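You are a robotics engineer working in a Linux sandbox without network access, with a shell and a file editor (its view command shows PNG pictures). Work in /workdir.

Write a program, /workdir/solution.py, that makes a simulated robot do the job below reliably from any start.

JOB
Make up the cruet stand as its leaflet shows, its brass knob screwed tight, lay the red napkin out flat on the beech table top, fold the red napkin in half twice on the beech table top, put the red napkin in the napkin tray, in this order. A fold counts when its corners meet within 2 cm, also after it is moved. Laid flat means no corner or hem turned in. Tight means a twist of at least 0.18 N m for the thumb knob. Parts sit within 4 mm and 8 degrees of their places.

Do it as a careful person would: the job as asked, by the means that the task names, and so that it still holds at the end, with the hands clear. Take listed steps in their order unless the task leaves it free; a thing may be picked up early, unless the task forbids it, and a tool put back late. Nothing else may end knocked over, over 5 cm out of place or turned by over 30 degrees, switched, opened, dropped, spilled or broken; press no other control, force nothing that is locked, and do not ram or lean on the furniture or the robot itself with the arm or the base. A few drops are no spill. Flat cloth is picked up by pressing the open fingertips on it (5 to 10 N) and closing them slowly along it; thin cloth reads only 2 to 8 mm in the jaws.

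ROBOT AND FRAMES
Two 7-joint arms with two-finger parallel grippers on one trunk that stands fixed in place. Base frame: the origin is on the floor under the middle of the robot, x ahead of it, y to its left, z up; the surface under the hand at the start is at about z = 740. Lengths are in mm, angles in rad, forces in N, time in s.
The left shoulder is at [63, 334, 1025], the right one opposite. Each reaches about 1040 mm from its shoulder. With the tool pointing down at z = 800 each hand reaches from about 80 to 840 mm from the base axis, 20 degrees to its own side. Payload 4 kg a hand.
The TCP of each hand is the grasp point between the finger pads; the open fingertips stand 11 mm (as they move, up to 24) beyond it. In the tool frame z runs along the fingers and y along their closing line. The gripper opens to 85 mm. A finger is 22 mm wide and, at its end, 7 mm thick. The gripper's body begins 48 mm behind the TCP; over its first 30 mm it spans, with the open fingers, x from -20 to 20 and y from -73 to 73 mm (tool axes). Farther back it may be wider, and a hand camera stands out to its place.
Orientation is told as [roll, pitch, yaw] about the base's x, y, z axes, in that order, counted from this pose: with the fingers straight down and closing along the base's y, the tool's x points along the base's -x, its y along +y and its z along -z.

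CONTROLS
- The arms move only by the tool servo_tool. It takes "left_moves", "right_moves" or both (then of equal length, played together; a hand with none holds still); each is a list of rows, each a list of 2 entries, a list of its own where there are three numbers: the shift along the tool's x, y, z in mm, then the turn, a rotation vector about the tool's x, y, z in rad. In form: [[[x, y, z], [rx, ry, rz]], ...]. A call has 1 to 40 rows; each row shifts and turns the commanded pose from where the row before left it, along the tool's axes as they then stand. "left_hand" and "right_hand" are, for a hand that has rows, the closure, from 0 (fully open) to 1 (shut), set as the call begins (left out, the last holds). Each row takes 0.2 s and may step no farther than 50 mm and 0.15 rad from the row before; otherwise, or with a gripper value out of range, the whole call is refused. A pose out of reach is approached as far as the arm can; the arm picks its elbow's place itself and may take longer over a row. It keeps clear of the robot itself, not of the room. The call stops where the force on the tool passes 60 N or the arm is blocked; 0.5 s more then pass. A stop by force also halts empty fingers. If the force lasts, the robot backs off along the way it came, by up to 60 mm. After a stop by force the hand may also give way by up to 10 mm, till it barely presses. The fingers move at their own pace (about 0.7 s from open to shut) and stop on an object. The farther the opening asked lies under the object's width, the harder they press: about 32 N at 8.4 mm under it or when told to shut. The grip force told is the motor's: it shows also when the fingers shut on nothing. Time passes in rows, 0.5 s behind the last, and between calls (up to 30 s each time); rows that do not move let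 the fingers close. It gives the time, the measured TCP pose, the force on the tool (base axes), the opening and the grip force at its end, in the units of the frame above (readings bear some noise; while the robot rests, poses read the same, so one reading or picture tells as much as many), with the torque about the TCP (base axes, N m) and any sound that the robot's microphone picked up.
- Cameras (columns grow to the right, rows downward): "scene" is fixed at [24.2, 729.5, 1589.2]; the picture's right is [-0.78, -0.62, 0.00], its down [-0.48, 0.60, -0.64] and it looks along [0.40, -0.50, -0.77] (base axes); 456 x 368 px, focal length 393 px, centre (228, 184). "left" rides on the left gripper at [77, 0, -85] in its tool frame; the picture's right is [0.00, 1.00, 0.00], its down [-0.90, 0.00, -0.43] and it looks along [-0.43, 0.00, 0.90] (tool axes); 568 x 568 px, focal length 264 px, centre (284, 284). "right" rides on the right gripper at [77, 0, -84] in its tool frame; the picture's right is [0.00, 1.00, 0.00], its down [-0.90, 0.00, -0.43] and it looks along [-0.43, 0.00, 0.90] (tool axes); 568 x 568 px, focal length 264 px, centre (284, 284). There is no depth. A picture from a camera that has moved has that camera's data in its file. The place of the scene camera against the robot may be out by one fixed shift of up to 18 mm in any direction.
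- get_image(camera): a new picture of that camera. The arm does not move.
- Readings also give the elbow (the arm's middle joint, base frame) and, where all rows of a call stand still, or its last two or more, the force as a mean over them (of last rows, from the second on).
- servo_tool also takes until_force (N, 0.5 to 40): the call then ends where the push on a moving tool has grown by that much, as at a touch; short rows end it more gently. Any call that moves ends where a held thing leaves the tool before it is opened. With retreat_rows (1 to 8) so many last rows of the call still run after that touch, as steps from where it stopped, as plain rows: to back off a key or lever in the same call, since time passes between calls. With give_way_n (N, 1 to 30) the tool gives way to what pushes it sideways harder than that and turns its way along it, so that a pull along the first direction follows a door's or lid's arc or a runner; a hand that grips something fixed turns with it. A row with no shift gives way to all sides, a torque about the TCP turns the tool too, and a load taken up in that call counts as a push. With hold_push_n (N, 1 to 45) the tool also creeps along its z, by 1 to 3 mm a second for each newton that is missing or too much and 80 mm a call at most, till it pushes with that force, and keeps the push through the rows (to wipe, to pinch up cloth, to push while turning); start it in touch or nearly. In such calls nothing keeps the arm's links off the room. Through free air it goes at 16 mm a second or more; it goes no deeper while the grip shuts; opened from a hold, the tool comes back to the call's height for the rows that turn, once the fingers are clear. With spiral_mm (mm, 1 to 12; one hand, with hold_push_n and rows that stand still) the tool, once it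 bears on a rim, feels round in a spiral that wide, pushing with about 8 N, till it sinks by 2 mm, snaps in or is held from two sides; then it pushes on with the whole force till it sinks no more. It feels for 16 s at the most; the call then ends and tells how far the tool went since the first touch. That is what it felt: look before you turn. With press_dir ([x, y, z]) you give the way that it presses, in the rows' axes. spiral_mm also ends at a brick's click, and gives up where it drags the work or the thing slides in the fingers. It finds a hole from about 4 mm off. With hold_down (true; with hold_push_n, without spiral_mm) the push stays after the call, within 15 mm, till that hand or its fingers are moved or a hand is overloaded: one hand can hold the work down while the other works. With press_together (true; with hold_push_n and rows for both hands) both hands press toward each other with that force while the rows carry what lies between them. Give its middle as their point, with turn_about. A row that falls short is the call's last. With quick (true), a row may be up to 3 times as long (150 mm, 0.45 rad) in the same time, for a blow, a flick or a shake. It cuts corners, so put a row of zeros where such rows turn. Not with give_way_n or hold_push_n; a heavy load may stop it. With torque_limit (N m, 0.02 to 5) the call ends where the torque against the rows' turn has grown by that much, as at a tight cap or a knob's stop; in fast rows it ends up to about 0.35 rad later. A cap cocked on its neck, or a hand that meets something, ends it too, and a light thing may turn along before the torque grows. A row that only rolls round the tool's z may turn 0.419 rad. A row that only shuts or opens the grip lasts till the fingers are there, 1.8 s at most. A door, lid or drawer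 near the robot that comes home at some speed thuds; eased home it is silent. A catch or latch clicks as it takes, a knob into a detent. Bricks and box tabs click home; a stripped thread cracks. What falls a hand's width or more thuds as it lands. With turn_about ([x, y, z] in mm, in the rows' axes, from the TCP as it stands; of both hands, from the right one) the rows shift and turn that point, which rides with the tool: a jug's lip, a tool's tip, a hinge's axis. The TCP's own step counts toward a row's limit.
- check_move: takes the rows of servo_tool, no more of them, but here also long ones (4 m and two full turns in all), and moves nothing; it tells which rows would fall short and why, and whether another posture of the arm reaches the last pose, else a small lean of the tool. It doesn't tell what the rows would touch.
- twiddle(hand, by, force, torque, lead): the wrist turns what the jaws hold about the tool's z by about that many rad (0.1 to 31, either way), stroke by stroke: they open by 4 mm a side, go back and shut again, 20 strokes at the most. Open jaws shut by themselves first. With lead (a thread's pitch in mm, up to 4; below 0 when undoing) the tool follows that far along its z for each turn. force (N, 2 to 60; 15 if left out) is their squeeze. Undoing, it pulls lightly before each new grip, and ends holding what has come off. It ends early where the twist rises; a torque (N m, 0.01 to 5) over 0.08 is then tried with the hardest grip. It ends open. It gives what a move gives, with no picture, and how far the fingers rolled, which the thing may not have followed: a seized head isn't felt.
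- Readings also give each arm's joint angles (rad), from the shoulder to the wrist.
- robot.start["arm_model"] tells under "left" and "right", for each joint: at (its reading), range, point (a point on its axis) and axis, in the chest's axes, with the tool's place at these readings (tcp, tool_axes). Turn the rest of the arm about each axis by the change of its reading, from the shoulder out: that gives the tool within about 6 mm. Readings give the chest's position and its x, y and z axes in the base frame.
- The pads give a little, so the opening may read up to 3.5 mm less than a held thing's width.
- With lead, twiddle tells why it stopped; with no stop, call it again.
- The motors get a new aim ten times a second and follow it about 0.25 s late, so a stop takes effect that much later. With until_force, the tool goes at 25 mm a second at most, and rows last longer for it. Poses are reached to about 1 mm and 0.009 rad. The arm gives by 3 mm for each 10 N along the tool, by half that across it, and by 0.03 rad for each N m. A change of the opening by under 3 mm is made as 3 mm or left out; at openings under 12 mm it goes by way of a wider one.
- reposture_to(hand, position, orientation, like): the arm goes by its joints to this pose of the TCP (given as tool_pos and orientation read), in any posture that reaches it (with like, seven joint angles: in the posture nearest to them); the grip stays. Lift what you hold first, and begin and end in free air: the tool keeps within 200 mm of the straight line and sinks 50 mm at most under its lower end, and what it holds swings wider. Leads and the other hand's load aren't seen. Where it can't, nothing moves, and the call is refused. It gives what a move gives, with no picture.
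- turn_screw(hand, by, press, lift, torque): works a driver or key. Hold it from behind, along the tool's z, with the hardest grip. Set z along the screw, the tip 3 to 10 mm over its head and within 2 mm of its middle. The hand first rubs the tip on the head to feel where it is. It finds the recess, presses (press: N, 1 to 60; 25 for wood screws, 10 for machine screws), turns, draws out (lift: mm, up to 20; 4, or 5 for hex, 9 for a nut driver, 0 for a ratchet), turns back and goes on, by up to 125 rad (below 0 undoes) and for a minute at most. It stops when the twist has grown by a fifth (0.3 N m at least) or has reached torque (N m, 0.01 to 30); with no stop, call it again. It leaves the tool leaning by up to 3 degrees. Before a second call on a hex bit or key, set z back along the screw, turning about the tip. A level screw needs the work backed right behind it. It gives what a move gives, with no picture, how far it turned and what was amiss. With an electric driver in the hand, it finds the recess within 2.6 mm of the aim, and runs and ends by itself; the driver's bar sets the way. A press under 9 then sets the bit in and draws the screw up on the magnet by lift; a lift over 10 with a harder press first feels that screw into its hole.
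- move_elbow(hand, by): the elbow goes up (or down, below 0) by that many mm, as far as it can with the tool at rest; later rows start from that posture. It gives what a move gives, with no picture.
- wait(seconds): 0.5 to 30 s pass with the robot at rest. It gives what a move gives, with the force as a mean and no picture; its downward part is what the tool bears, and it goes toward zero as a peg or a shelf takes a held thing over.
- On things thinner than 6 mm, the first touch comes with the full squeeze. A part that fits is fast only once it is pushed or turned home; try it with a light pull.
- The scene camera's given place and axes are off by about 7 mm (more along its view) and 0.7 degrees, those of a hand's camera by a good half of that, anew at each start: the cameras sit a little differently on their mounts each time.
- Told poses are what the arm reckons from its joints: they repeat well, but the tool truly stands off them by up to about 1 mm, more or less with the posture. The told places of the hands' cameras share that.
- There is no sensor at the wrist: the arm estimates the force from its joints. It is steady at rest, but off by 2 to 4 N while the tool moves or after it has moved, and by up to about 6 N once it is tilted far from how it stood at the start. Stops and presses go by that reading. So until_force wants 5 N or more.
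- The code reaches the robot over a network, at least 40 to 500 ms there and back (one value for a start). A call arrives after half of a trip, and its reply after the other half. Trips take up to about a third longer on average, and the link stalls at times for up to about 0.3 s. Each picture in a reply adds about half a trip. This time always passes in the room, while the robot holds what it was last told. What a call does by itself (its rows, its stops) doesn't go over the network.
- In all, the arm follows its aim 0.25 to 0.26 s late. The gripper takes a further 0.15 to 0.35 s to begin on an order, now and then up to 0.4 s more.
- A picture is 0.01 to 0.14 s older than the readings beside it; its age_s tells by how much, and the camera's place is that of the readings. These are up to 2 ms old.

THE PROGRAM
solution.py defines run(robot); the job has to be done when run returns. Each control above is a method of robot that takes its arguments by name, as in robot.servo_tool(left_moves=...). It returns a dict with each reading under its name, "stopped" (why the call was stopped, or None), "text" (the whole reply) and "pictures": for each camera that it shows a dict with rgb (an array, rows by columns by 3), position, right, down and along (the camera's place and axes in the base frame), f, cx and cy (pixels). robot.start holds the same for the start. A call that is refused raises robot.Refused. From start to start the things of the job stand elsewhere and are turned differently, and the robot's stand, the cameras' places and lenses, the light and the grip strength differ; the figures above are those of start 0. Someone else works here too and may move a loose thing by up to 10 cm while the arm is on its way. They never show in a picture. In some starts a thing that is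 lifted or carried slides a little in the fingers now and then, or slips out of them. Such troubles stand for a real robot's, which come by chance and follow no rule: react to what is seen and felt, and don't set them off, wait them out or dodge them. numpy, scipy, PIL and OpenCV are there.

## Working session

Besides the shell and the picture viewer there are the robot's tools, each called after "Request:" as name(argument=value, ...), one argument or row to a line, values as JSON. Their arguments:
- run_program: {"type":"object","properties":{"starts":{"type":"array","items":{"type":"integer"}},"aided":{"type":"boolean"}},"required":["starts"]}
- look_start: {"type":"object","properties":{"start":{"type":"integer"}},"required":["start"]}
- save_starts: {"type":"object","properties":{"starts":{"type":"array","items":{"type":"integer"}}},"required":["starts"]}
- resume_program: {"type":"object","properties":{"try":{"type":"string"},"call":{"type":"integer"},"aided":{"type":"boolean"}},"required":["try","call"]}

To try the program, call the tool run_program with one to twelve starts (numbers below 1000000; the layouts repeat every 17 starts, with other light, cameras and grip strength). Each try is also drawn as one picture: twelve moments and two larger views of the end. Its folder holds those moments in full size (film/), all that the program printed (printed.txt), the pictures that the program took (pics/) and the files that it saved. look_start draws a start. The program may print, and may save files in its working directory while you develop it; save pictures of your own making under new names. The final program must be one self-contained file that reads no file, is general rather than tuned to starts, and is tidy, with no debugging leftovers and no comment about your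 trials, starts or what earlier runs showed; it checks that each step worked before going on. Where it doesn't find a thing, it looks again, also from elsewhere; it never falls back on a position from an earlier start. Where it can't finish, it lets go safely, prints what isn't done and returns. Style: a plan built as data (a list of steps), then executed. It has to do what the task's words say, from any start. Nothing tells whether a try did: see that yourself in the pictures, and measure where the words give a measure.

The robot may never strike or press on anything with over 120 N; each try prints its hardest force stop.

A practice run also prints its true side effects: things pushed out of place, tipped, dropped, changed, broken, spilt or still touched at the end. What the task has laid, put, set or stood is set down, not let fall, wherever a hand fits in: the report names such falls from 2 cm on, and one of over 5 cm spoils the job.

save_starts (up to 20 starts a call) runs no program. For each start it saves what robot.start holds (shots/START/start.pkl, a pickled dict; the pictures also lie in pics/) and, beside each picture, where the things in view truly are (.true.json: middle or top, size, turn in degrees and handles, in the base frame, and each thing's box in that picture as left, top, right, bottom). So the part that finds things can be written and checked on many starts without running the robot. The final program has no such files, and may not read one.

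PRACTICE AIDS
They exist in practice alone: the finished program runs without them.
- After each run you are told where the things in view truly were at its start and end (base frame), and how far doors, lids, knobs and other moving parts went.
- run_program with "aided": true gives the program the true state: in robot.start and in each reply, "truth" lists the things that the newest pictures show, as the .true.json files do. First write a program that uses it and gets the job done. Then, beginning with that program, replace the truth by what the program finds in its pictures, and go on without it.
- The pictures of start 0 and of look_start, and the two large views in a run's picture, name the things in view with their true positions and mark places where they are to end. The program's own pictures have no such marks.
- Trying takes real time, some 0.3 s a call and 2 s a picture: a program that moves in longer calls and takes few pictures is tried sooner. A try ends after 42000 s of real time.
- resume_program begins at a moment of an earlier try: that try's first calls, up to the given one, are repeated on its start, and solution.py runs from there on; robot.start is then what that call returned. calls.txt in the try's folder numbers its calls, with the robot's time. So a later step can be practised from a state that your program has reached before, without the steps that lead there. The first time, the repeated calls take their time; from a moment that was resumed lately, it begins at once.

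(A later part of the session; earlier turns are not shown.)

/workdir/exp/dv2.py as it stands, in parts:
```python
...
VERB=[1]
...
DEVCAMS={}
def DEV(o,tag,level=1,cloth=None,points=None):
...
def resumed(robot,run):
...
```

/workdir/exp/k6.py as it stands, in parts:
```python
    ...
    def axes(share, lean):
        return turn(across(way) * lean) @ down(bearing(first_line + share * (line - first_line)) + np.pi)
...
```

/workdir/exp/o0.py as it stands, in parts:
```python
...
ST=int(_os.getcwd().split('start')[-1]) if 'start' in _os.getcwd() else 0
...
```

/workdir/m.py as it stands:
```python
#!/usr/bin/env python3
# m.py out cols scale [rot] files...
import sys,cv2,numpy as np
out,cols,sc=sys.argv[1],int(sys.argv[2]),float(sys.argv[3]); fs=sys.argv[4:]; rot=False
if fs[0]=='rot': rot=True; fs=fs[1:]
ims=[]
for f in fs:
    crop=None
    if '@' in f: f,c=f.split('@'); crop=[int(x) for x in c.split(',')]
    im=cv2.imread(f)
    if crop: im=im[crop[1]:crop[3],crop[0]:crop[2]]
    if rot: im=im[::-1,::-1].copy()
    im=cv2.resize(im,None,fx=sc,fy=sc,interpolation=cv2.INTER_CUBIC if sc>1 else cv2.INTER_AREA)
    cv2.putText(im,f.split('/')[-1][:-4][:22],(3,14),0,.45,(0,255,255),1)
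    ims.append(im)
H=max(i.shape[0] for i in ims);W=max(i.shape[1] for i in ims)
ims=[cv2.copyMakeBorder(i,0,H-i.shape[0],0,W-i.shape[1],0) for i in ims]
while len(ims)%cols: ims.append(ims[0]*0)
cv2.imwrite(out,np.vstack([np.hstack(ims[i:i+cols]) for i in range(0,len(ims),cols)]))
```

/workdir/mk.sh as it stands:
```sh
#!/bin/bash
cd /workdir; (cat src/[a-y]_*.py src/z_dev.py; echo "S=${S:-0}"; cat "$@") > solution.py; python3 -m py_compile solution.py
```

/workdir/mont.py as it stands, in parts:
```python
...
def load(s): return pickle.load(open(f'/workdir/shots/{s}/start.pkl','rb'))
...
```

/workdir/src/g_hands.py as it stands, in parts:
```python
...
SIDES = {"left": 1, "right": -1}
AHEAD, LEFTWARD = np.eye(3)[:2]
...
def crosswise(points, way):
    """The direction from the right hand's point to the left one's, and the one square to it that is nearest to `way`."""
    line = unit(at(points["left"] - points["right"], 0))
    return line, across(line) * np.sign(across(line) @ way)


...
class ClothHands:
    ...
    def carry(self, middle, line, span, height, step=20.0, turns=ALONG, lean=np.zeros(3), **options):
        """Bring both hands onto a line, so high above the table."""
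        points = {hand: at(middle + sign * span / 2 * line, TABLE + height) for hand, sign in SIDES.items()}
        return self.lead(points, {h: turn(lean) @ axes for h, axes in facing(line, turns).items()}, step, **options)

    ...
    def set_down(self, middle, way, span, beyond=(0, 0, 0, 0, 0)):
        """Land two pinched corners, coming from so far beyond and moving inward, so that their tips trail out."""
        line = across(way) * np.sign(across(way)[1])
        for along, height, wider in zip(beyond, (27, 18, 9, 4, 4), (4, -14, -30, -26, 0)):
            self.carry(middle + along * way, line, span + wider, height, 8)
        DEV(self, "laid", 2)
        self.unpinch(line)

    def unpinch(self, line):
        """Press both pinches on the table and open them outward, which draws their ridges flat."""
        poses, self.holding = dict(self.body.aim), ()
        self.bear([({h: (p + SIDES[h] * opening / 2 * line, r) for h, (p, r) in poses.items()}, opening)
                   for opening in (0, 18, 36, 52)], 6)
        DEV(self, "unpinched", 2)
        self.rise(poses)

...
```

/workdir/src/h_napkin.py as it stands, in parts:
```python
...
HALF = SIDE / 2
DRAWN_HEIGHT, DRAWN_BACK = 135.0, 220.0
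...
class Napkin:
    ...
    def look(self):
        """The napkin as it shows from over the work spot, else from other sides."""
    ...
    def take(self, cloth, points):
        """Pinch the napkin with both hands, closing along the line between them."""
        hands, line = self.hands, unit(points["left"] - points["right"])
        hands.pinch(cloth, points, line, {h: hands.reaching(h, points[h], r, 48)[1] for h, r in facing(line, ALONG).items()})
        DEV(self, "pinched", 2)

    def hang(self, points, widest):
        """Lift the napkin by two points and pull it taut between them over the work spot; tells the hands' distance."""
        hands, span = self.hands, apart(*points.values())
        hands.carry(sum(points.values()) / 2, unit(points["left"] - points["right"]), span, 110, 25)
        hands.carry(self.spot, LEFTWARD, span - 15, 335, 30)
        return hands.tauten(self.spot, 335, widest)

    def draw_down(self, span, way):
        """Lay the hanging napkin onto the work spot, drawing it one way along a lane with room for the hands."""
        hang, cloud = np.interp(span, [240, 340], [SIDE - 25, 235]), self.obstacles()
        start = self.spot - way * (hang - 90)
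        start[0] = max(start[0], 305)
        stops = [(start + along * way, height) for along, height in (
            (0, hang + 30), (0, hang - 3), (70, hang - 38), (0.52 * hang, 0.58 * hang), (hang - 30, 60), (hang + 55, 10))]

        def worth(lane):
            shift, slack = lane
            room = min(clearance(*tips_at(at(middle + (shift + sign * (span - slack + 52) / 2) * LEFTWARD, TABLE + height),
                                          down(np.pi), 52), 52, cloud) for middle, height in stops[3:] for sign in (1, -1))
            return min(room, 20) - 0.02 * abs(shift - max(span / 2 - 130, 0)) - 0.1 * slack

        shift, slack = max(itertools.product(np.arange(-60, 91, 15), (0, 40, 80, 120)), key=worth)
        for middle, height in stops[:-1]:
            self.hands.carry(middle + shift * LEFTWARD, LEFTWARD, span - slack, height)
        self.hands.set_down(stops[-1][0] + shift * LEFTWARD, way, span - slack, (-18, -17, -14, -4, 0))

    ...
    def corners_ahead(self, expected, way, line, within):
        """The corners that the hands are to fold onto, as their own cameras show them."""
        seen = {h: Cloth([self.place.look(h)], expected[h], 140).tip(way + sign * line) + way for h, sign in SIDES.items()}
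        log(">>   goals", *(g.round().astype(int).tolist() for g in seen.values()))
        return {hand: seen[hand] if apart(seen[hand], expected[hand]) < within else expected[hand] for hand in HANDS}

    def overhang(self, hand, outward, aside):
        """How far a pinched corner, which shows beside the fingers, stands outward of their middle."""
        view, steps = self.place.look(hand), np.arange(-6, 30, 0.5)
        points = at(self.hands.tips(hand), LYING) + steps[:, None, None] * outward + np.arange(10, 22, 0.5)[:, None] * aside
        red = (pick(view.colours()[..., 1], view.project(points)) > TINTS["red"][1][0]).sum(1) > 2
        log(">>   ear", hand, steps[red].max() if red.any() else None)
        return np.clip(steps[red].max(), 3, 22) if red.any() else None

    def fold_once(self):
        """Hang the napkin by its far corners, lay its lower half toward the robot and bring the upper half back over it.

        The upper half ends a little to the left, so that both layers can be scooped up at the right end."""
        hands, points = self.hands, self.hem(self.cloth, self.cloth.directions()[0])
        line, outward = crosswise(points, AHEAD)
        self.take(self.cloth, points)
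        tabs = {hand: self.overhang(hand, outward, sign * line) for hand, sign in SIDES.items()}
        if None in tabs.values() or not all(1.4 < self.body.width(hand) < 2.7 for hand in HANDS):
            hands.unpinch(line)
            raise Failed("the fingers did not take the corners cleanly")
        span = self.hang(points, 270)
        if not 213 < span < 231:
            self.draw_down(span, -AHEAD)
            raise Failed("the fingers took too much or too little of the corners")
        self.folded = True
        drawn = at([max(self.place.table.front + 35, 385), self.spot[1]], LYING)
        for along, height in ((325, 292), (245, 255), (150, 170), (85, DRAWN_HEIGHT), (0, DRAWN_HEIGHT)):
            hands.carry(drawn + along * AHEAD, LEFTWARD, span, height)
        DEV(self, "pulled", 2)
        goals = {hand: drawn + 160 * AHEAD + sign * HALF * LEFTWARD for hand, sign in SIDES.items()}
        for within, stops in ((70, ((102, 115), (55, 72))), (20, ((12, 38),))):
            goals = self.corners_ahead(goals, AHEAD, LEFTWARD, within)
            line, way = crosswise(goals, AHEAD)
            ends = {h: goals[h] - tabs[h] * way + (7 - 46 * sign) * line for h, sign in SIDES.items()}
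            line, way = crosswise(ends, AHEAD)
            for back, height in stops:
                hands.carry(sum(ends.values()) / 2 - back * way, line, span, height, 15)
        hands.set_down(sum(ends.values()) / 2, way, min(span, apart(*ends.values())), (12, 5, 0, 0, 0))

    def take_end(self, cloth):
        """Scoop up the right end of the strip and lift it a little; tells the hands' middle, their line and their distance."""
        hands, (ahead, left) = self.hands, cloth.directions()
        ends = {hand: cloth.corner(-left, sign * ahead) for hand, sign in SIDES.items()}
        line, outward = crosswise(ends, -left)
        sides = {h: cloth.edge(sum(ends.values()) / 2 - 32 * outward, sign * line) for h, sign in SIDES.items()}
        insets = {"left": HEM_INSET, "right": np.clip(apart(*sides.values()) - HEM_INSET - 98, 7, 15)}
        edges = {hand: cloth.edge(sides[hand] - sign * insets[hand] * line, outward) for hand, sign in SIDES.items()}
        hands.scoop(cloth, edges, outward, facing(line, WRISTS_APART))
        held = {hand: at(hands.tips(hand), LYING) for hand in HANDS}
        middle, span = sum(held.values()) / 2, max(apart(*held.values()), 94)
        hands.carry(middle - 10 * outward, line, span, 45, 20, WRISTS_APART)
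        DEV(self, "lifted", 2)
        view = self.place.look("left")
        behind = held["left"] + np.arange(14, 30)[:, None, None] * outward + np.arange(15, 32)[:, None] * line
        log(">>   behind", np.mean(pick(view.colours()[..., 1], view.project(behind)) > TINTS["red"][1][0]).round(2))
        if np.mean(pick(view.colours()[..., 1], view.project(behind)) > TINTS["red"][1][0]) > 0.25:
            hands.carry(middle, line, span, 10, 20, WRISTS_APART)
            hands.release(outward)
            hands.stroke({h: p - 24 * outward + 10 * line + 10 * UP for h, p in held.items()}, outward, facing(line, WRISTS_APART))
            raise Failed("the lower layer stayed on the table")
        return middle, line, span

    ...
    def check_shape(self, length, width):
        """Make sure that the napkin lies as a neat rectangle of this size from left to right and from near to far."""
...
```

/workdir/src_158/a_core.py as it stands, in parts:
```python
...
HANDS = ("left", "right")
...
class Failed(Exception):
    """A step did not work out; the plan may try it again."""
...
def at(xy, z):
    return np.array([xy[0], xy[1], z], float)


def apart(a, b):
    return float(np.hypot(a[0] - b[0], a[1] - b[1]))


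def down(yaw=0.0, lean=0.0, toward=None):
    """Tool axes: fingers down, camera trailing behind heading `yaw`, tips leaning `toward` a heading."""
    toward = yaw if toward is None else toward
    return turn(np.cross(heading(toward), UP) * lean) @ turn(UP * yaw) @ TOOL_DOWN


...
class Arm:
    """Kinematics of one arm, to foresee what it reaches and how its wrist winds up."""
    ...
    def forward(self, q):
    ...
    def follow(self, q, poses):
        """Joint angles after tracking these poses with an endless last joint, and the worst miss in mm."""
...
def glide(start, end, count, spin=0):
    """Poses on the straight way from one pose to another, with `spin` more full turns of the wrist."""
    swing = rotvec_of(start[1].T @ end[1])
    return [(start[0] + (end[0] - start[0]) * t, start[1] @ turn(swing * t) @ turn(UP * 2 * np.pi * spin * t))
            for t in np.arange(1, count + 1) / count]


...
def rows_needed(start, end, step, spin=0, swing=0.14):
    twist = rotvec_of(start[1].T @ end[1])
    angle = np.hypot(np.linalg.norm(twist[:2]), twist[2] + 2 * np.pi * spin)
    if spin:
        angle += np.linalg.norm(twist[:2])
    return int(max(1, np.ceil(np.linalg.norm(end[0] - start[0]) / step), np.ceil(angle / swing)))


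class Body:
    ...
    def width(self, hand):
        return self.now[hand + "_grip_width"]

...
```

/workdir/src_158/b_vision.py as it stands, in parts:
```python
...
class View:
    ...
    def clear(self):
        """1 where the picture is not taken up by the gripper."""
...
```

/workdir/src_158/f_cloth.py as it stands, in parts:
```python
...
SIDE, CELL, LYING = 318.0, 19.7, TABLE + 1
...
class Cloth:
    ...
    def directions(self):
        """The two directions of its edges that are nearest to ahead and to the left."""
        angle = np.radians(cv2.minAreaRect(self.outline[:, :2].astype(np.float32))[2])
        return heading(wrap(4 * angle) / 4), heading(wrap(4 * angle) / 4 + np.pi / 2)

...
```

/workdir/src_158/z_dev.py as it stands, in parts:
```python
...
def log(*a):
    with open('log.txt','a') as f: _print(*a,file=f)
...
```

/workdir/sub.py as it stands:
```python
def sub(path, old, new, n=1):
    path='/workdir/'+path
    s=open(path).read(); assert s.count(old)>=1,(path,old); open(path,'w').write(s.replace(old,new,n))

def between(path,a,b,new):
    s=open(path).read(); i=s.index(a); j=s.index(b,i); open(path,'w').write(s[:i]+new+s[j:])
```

View /workdir/v/a.png

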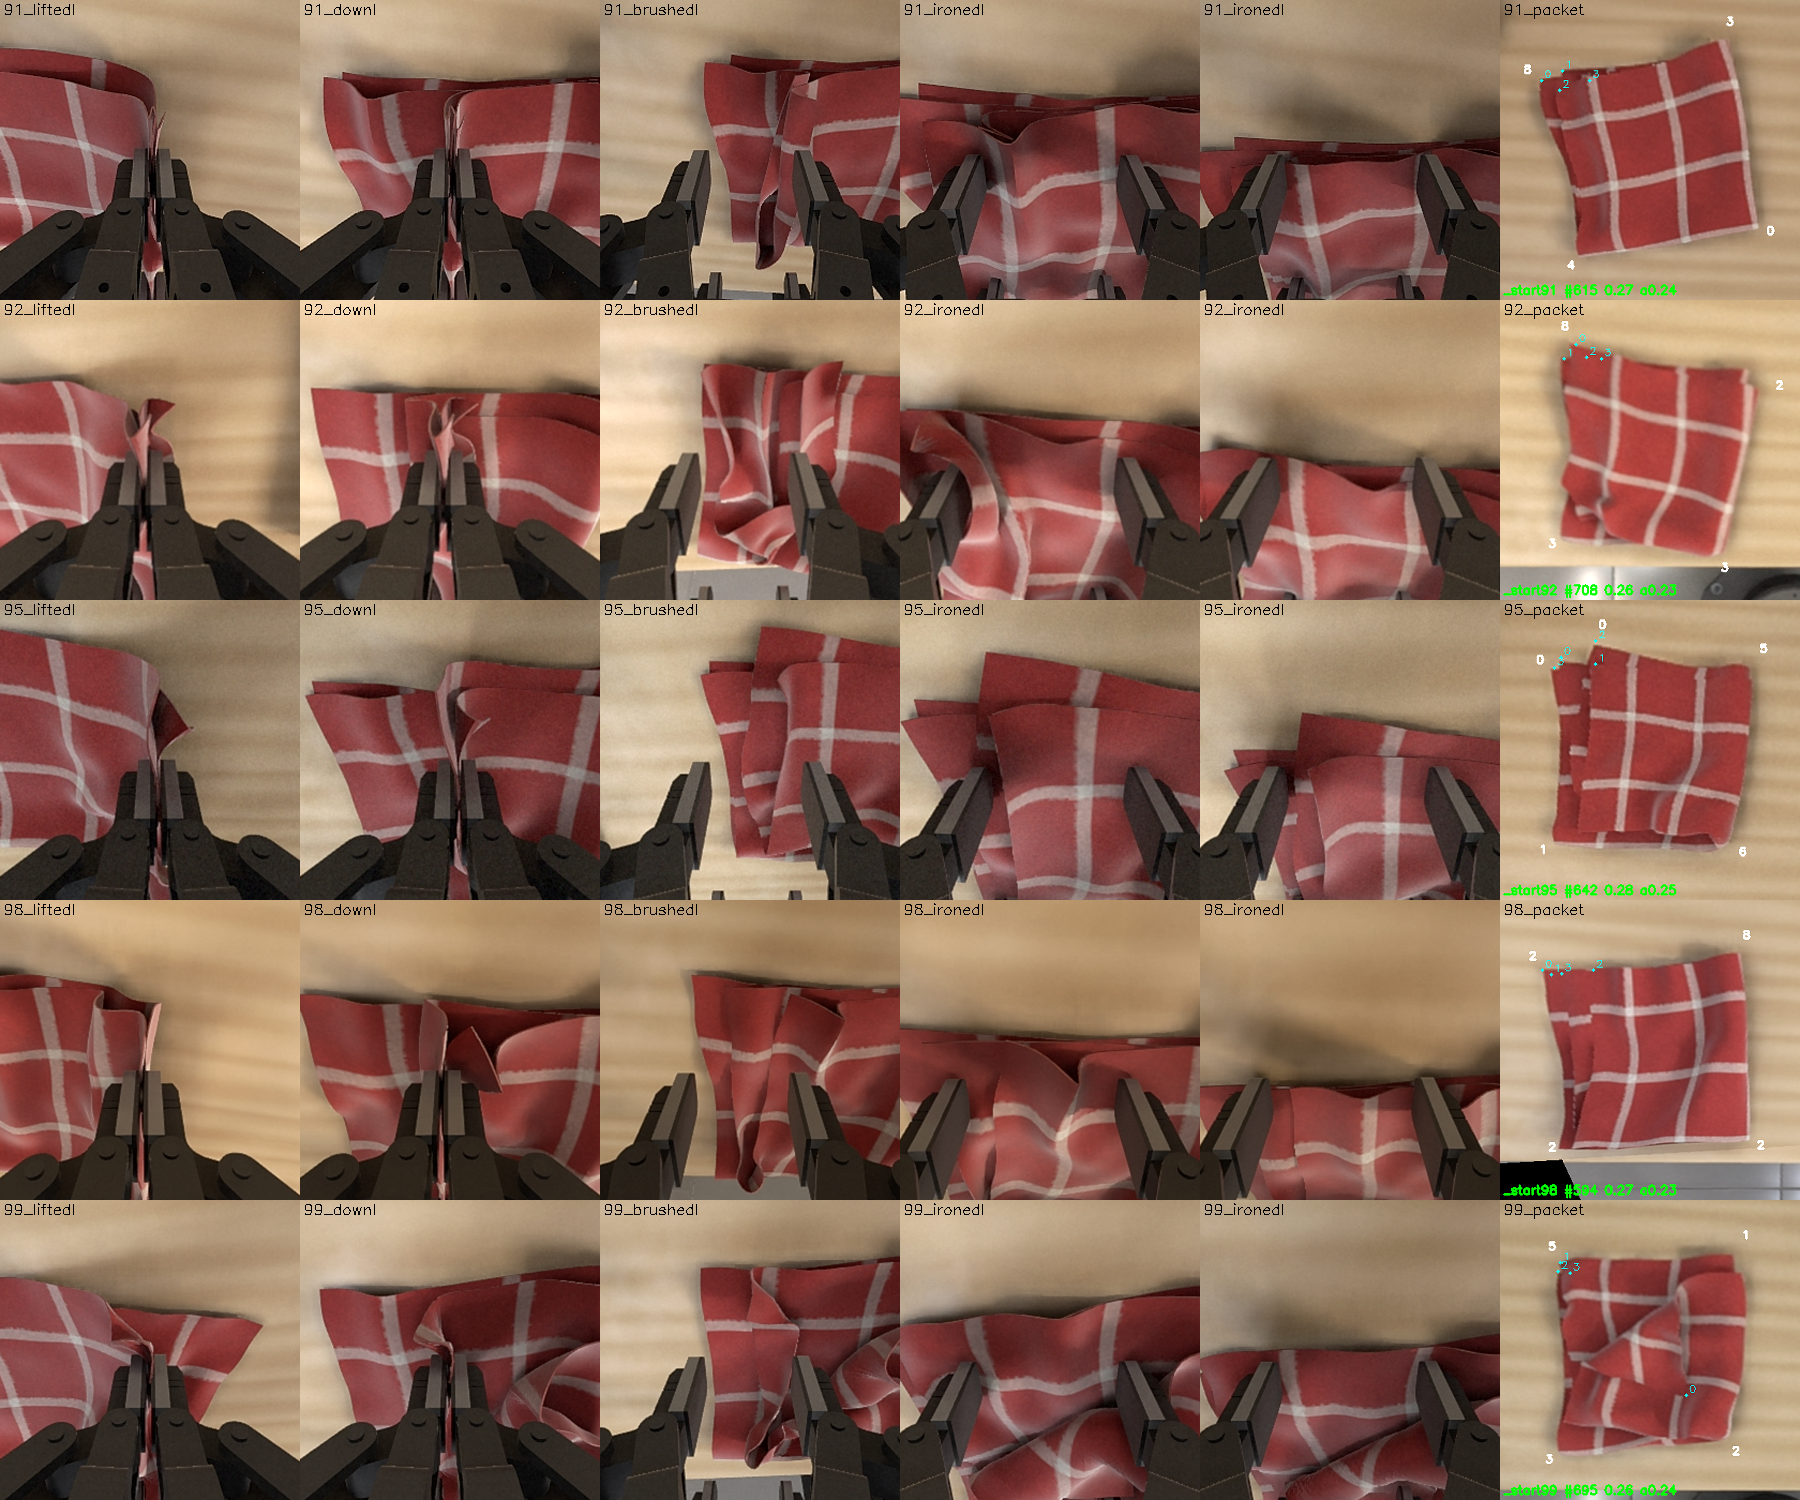

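```bash
cd /workdir
cat src/d_place.py; cat exp/q3.py exp/o0.py; python3 - <<'E'
import pickle,glob,json
exec(open('/workdir/src/a_core.py').read())
s=pickle.load(open('/workdir/shots/0/start.pkl','rb'))
arms={h:Arm(s['arm_model'][h],np.array(s['chest position'])) for h in HANDS}
a=arms['left']; print(a.limit.round(2).tolist()); print([round(np.linalg.norm(a.points[i]-a.points[j])) for i,j in((3,1),(5,3))],np.linalg.norm(a.tcp-a.points[5]),a.shoulder,a.axes[0],a.points[0])
T=set()
for f in sorted(glob.glob('/workdir/shots/*/pics/*scene*.true.json')):
    t=json.load(open(f)); t=t if isinstance(t,list) else t.get('things',t)
    for k in t:
        if k['name']=='beech table top': T.add((int(f.split('/')[3])%17,round(k['top'][0]-340),round(k['top'][1]+485)))
print(sorted(T))
E
```

```text
# ---------------------------------------------------------------- the workplace

CLEAR = ROD_TOP + 24
PARKED = {"left": np.array([400.0, 420.0, 1080.0]), "right": np.array([400.0, -420.0, 1080.0])}
EASY = {"left": down(0.6), "right": down(-0.6)}


class Workplace:
    """The robot at the table: looking, and crossing the table above all that stands on it."""

    def __init__(self, robot):
        self.body = Body(robot)
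        self.eyes = {hand: Eye() for hand in HANDS}
        self.table = None

    def look(self, hand):
        picture = self.body.call("get_image", camera=hand)["pictures"][hand]
        return View(picture, self.eyes[hand], self.body.pose(hand), self.body.width(hand))

    def travel(self, hand, position, axes, level=CLEAR + 14, opening=None, then=()):
        """Cross to above a position; an empty hand that gets stuck on the way is untangled at its home."""
        try:
            self.cross(hand, position, axes, level, opening, then)
        except OutOfReach:
            if opening is None:
                raise
            here = self.body.aim[hand][0]
            self.body.untangle(hand, at((here + PARKED[hand]) / 2, 1100), down(bearing(axes[:, 1]) - np.pi / 2))
            self.cross(hand, position, axes, level, opening, then)

    def cross(self, hand, position, axes, level, opening, then):
        """Rise to a level and cross to above a position; the hand turns only well back from the leaflet."""
        body = self.body
        here, start_axes = body.aim[hand]
        start, end = at(here, max(here[2], level)), at(position, max(position[2], level))

        def kept_back(point):
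            limit = self.table.leaflet_foot - 40 + 0.37 * (point[2] - 900) if self.table else np.inf
            return np.r_[min(point[0], limit), point[1:]] if point[2] < 1040 else point

        for point, wanted, crossing in ((start, start_axes, False), (kept_back(start), start_axes, False),
                                        (kept_back(end), axes, True), (end, axes, False)):
            if crossing or np.linalg.norm(point - body.aim[hand][0]) > 1:
                body.go(hand, point, body.leaning(hand, point, wanted, 0.985), unwind=crossing,
                        opening=opening if crossing else None, then=[(position, axes), *then])

    def view_from(self, hand, position, axes):
        self.travel(hand, position, axes, opening=FULL_OPENING)
        return self.look(hand)

    def lower(self, hand, position, axes, force=10):
        """Go down to a pose, feeling for things in the way."""
        for _ in range(3):
            before = self.body.pose(hand)[0]
            if not self.body.go(hand, position, axes, step=20, until_force=force):
                return
            if np.linalg.norm(self.body.pose(hand)[0] - before) < 6:
                break
        raise Failed(f"something is in the way of the {hand} hand")

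    def withdraw(self, hand):
        """Raise an empty hand clear of the table, whatever posture it was left in."""
        position, axes = self.body.aim[hand]
        self.travel(hand, position, axes, CLEAR + 60, opening=self.body.width(hand))
        self.travel(hand, position, EASY[hand], CLEAR + 60, opening=FULL_OPENING)

    def park(self, hand):
        self.travel(hand, PARKED[hand], EASY[hand], opening=FULL_OPENING)
def run(robot):
    nk,b=resumed(robot,f'158_start{ST}'); log('>> began',_time.strftime('%H:%M:%S'))
    VERB[0]=1; DEVCAMS.clear(); DEVCAMS.update(lifted='l',ironed='l',down='l')
    nk.check_shape(SIDE,HALF)
    nk.fold_twice(); snap(b,'after','left'); nk.check_shape(HALF,HALF)
# common part of fold-2 experiments on run 143's strips
VERB[0]=2
ST=int(_os.getcwd().split('start')[-1]) if 'start' in _os.getcwd() else 0
def begin(robot):
    log('>> began',_time.strftime('%H:%M:%S'),_os.getcwd())
    return resumed(robot,f'143_start{ST}')
def both(b,name):
    ims=[pic(b,h)['rgb'][190:400,130:440] for h in HANDS]; save(np.ascontiguousarray(np.hstack(ims)),name)
    log(f'>>   {name:8s} #{_n[0]}',*brief(corners(b)))
def zoom(b,name,hands=('left',)):
    ims=[cv2.resize(pic(b,h)['rgb'][250:400,209:359],(300,300),interpolation=cv2.INTER_CUBIC) for h in hands]
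    save(np.clip(np.hstack(ims).astype(np.float32)**0.8*3.6,0,255).astype(np.uint8),name)
    log(f'>>   {name:8s} #{_n[0]}',*brief(corners(b)),[b.width(h) for h in HANDS])
[[-3.05, 3.05], [-2.2, 2.2], [-3.05, 3.05], [0.03, 2.53], [-3.05, 3.05], [-2.04, 2.04], [-3.05, 3.05]]
[421, 314] 309.50059773771034 [  63.1  334.6 1024.8] [ 0.  0. -1.] [ 60.1 330.1 896.4]
[(0, 308, 585), (1, 358, 535), (2, 308, 585), (3, 258, 585), (4, 258, 535), (5, 308, 485), (6, 308, 435), (7, 358, 535), (8, 408, 485), (9, 358, 435), (10, 308, 435), (11, 258, 485), (12, 258, 485), (13, 358, 585), (14, 358, 435), (15, 308, 535), (16, 408, 385)]
```

```bash
cd /workdir && cat > k9.py <<'E'
import pickle
exec(open('/workdir/src/a_core.py').read())
s=pickle.load(open('/workdir/shots/0/start.pkl','rb'))
arms={h:Arm(s['arm_model'][h],np.array(s['chest position'])) for h in HANDS}
def path(h,poses):
    a=arms[h]; q=np.array(s[h+'_joint angles']); last=a.forward(q)[:2]; out=[]
    for p in poses:
        q,w=a.follow(q,glide(last,p,rows_needed(last,p,40,swing=0.2))); last=p; out.append((q.copy(),w))
    return out
def tp(p,R): return np.array(p,float)-R[:,2]*20,R
for front in (258,308,408):
  for h,sg in (('left',1),('right',-1)):
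    for y in ((100,200,300,370) if h=='left' else (-250,-170,-100,-20,50)):
      o=[]
      for yaw in (0,np.pi):
        R=down(yaw,0.9,-sg*np.pi/2)
        r=path(h,[tp([450,y,950],down(sg*yaw/2)),tp([400,y,900],down(yaw)),tp([front-15,y,800],R),tp([front-15,y,740],R)])
        o.append(f'{r[-1][0].round(1).tolist()} miss {r[-1][1]:.0f}')
      print(front,h,y,*o)
print('fold1 yaw 0')
for h,sg in (('left',1),('right',-1)):
  for yc in (-50,200):
    print(h,yc,[(q[6].round(2),round(w)) for q,w in path(h,[tp([x,yc+sg*110,z],down(0)) for x,z in((300,1030),(570,875),(400,750))])])
E
python3 k9.py | sed 's/, /,/g; s/np.float64//g'
```

```text
258 left 100 [-0.1,1.1,0.1,2.5,-1.9,1.0,-0.8] miss 119 [0.4,1.3,0.7,2.5,-1.7,1.6,-4.0] miss 95
258 left 200 [-0.3,1.1,0.4,2.5,-1.4,1.0,-0.9] miss 58 [-0.0,1.3,0.8,2.5,-1.3,1.5,-3.9] miss 52
258 left 300 [-0.4,1.1,0.6,2.4,-1.1,1.2,-1.0] miss 0 [-0.2,1.3,0.9,2.4,-1.1,1.5,-4.0] miss 0
258 left 370 [-0.6,1.1,0.6,2.2,-0.9,1.3,-1.1] miss 0 [-0.4,1.3,1.0,2.2,-1.0,1.6,-4.0] miss 0
258 right -250 [-1.2,1.2,-0.6,2.4,-0.2,0.3,4.1] miss 0 [-0.9,1.0,-0.1,2.5,-1.0,0.6,1.9] miss 0
258 right -170 [-1.0,1.3,-0.7,2.5,0.0,-0.1,3.7] miss 84 [-0.9,1.2,-0.5,2.5,-1.8,0.3,2.4] miss 87
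258 right -100 [-0.7,1.4,-0.7,2.5,0.2,-0.4,3.4] miss 132 [-0.5,1.2,-0.4,2.5,-2.2,0.6,2.7] miss 132
258 right -20 [-0.3,1.4,-0.7,2.5,0.3,-0.7,3.0] miss 121 [-0.5,1.7,-1.1,2.5,-0.5,-0.8,0.7] miss 115
258 right 50 [0.1,1.2,-0.6,2.5,0.4,-0.9,2.6] miss 58 [-0.2,1.6,-1.1,2.5,-0.3,-0.9,0.3] miss 53
308 left 100 [0.2,1.1,0.4,2.5,-1.7,1.2,-1.1] miss 36 [0.5,1.3,0.9,2.5,-1.6,1.8,-4.3] miss 32
308 left 200 [-0.1,1.1,0.5,2.4,-1.4,1.3,-1.1] miss 0 [0.2,1.3,0.9,2.4,-1.4,1.7,-4.1] miss 0
308 left 300 [-0.4,1.1,0.6,2.3,-1.1,1.3,-1.2] miss 0 [-0.1,1.3,1.0,2.3,-1.2,1.6,-4.1] miss 0
308 left 370 [-0.5,1.1,0.6,2.1,-0.9,1.3,-1.3] miss 0 [-0.3,1.3,1.0,2.1,-1.1,1.7,-4.2] miss 0
308 right -250 [-1.2,1.2,-0.7,2.3,-0.2,0.4,4.0] miss 0 [-0.8,1.0,-0.2,2.3,-1.0,0.7,1.7] miss 0
308 right -170 [-1.0,1.3,-0.8,2.4,-0.0,0.1,3.7] miss 0 [-0.7,1.1,-0.4,2.5,-1.4,0.4,2.0] miss 0
308 right -100 [-0.7,1.3,-0.8,2.5,0.2,-0.2,3.3] miss 27 [-0.5,1.1,-0.4,2.5,-2.0,0.5,2.3] miss 31
308 right -20 [-0.4,1.3,-0.8,2.5,0.4,-0.5,2.9] miss 18 [-0.6,1.6,-1.1,2.5,-0.6,-0.6,0.8] miss 15
308 right 50 [-0.0,1.2,-0.7,2.4,0.5,-0.6,2.6] miss 0 [-0.3,1.6,-1.1,2.4,-0.4,-0.6,0.5] miss 0
408 left 100 [0.2,1.0,0.4,2.2,-1.6,1.3,-1.5] miss 0 [0.6,1.3,1.0,2.2,-1.7,1.8,-4.7] miss 0
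408 left 200 [-0.0,1.0,0.5,2.2,-1.3,1.3,-1.5] miss 0 [0.3,1.3,1.0,2.2,-1.5,1.8,-4.5] miss 0
408 left 300 [-0.2,1.1,0.5,2.0,-1.1,1.4,-1.5] miss 0 [0.0,1.3,1.0,2.0,-1.3,1.8,-4.5] miss 1
408 left 370 [-0.4,1.1,0.5,1.9,-1.0,1.4,-1.5] miss 1 [-0.1,1.3,1.0,1.9,-1.2,1.8,-4.5] miss 1
408 right -250 [-1.0,1.2,-0.7,2.1,-0.2,0.5,3.8] miss 0 [-0.7,1.0,-0.2,2.1,-0.9,0.8,1.3] miss 0
408 right -170 [-0.9,1.3,-0.9,2.1,-0.0,0.3,3.5] miss 0 [-0.6,1.0,-0.4,2.2,-1.1,0.6,1.4] miss 0
408 right -100 [-0.7,1.3,-0.9,2.2,0.1,0.1,3.3] miss 0 [-0.6,1.1,-0.7,2.2,-1.2,0.3,1.4] miss 0
408 right -20 [-0.5,1.3,-0.9,2.2,0.3,-0.1,2.9] miss 0 [-0.5,1.4,-1.0,2.2,-1.1,-0.2,1.2] miss 1
408 right 50 [-0.3,1.3,-0.9,2.1,0.4,-0.2,2.7] miss 0 [-0.4,1.4,-1.1,2.1,-0.8,-0.3,0.8] miss 0
fold1 yaw 0
left -50 [((-3.73),0),((-3.19),0),((-3.06),0)]
left 200 [((-3.61),1),((-2.6),0),((-2.19),0)]
right -50 [((2.54),0),((2.55),0),((2.21),0)]
right 200 [((1.86),0),((2.27),0),((1.88),0)]
```

```bash
cd /workdir && ls runs/169_start96/film | head -3; python3 m.py v/a.png 2 2 shots/11/pics/*scene.png runs/169_start96/film/$(ls runs/169_start96/film | sed -n 9p)
```

```text
00_0s.png
01_68s.png
02_153s.png
```

View /workdir/v/a.png

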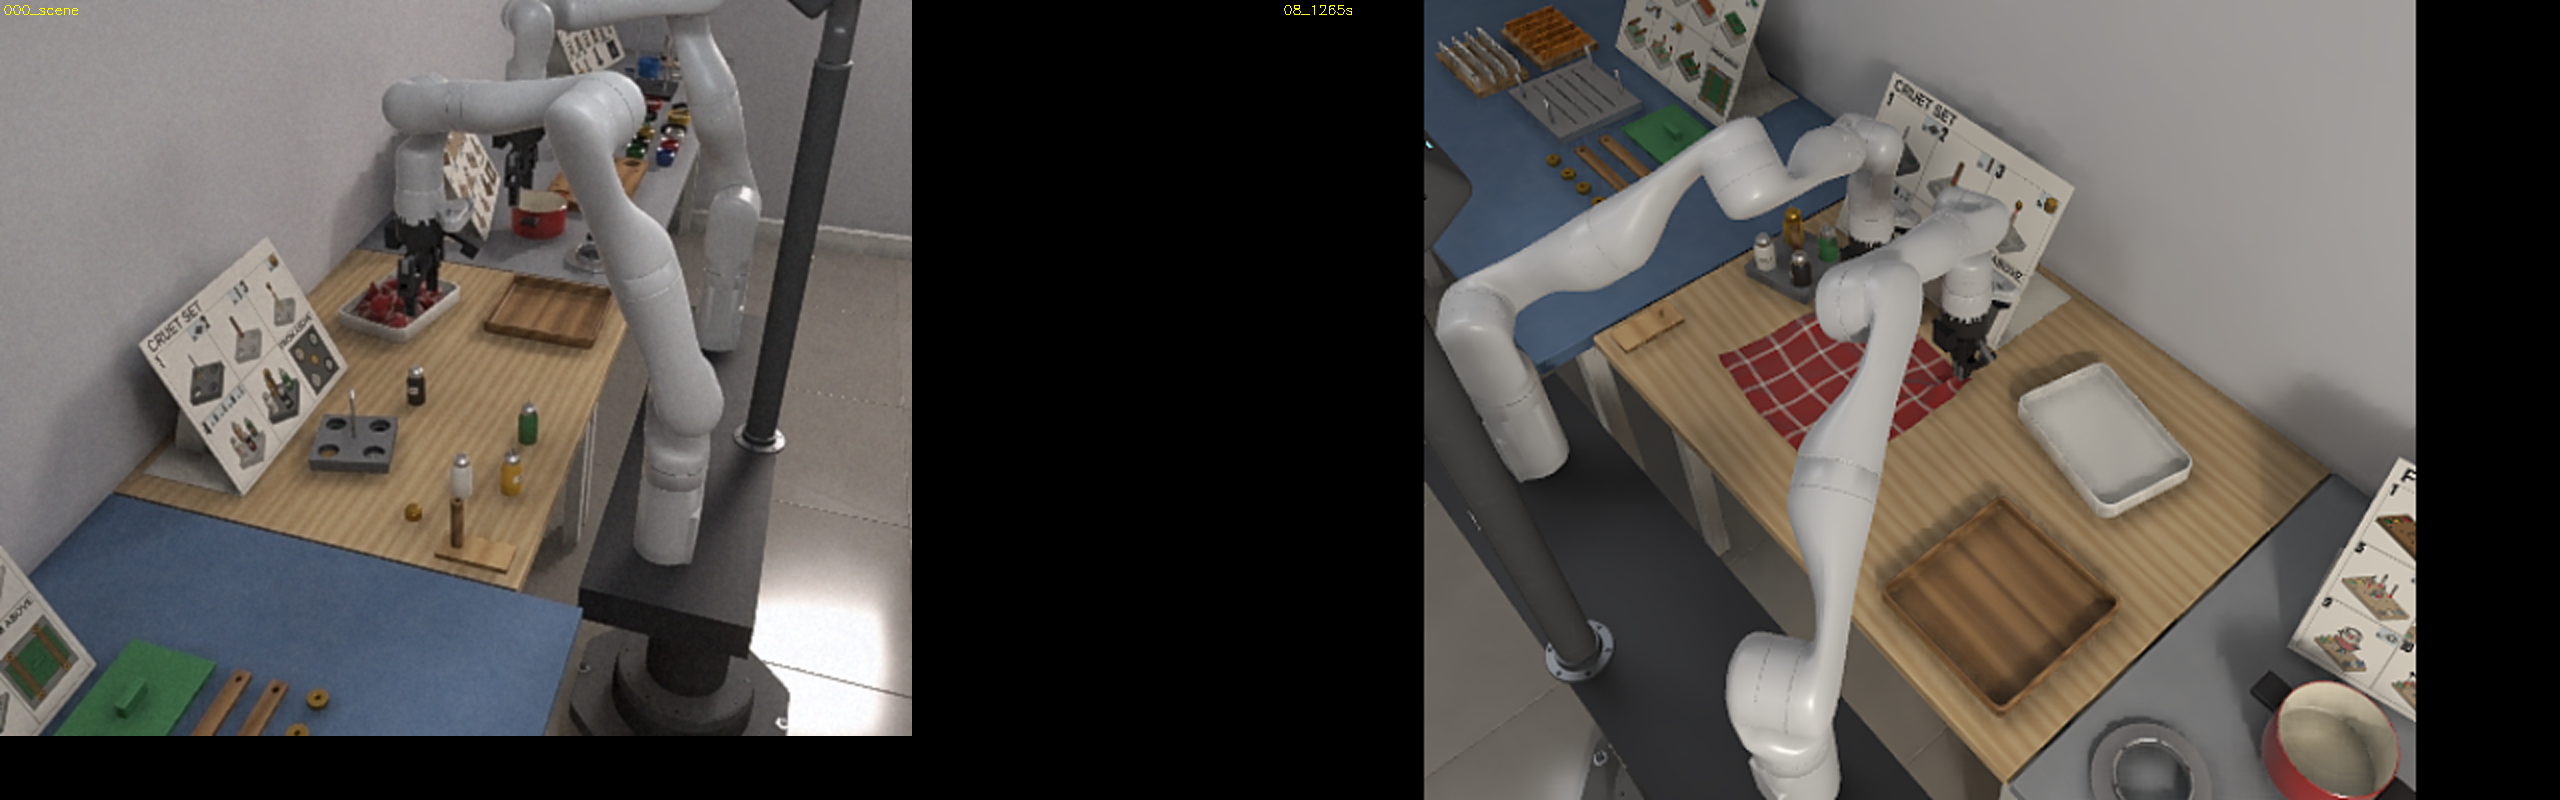

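```bash
cd /workdir && rm -rf src_169 && cp -r src src_169 && python3 - <<'E'
exec(open('/workdir/sub.py').read())
P='/workdir/src/h_napkin.py'
sub(P,'''        stops = [(start + along * way, height) for along, height in (
            (0, hang + 30), (0, hang - 3), (70, hang - 38), (0.52 * hang, 0.58 * hang), (hang - 30, 60), (hang + 55, 10))]
''','''        profile = (0, hang + 30), (0, hang - 3), (70, hang - 38), (0.52 * hang, 0.58 * hang), (hang - 30, 60), (hang + 55, 10)
        if way[0] > 0 and span < 260:
            start[0] = self.place.table.front - 35
            profile = (0, hang + 30), (0, 215), (100, 190), (200, 140), (300, 60), (370, 10)
        stops = [(start + along * way, height) for along, height in profile]
''')
between(P,'    def fold_once(self):','    def take_end','''    def fold_once(self):
        """Hang the napkin by its near corners, draw its lower half onto the table over the edge and bring the upper half back."""
        hands, points, way = self.hands, self.hem(self.cloth, -self.cloth.directions()[0]), -AHEAD
        line, outward = crosswise(points, way)
        self.take(self.cloth, points)
        tabs = {hand: self.overhang(hand, outward, sign * line) for hand, sign in SIDES.items()}
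        if None in tabs.values() or not all(1.4 < self.body.width(hand) < 2.7 for hand in HANDS):
            hands.unpinch(line)
            raise Failed("the fingers did not take the corners cleanly")
        span = self.hang(points, 270)
        if not 213 < span < 231:
            self.draw_down(span, way)
            raise Failed("the fingers took too much or too little of the corners")
        self.folded = True
        hem = at([self.place.table.front + 12, self.spot[1]], LYING)
        for along, height in ((-45, 320), (-45, 215), (40, 170), (90, DRAWN_HEIGHT), (160, DRAWN_HEIGHT)):
            hands.carry(hem + along * AHEAD, LEFTWARD, span, height)
        DEV(self, "pulled", 2)
        goals = {hand: hem + sign * HALF * LEFTWARD for hand, sign in SIDES.items()}
        for within, stops in ((70, ((102, 115), (55, 72))), (20, ((12, 38),))):
            goals = self.corners_ahead(goals, -AHEAD, LEFTWARD, within)
            line, way = crosswise(goals, way)
            ends = {h: goals[h] - tabs[h] * way - 46 * sign * line for h, sign in SIDES.items()}
            line, way = crosswise(ends, way)
            for back, height in stops:
                hands.carry(sum(ends.values()) / 2 - back * way, line, span, height, 15)
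        hands.set_down(sum(ends.values()) / 2, way, min(span, apart(*ends.values())), (12, 5, 0, 0, 0))

''')
E
cat > exp/e1.py <<'E'
def run(robot):
    nk,b=resumed(robot,f'158_start{ST}'); log('>> began',_time.strftime('%H:%M:%S')); hs=nk.hands
    VERB[0]=2; DEVCAMS.clear(); DEVCAMS.update(pulled='lr',pinched='l')
    cl=nk.look(); pts=nk.hem(cl,cl.directions()[0]); nk.take(cl,pts); nk.draw_down(nk.hang(pts,270),AHEAD)
    cl=nk.look(); DEV(nk,'look',1,cl)
    ov=nk.overhang; nk.overhang=lambda *a:ov(*a) or 12
    nk.fold_once(); nk.check_shape(SIDE,HALF)
E
./mk.sh exp/dv2.py exp/o0.py exp/e1.py; cat sub.py; grep -n "def take_end" -B3 src/h_napkin.py
```

```text
def sub(path, old, new, n=1):
    path='/workdir/'+path
    s=open(path).read(); assert s.count(old)>=1,(path,old); open(path,'w').write(s.replace(old,new,n))

def between(path,a,b,new):
    s=open(path).read(); i=s.index(a); j=s.index(b,i); open(path,'w').write(s[:i]+new+s[j:])
291-                hands.carry(sum(ends.values()) / 2 - back * way, line, span, height, 15)
292-        hands.set_down(sum(ends.values()) / 2, way, min(span, apart(*ends.values())), (12, 5, 0, 0, 0))
293-
294:    def take_end(self, cloth):Traceback (most recent call last):
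  File "<stdin>", line 3, in <module>
  File "<string>", line 3, in sub
FileNotFoundError: [Errno 2] No such file or directory: '/workdir//workdir/src/h_napkin.py'
```

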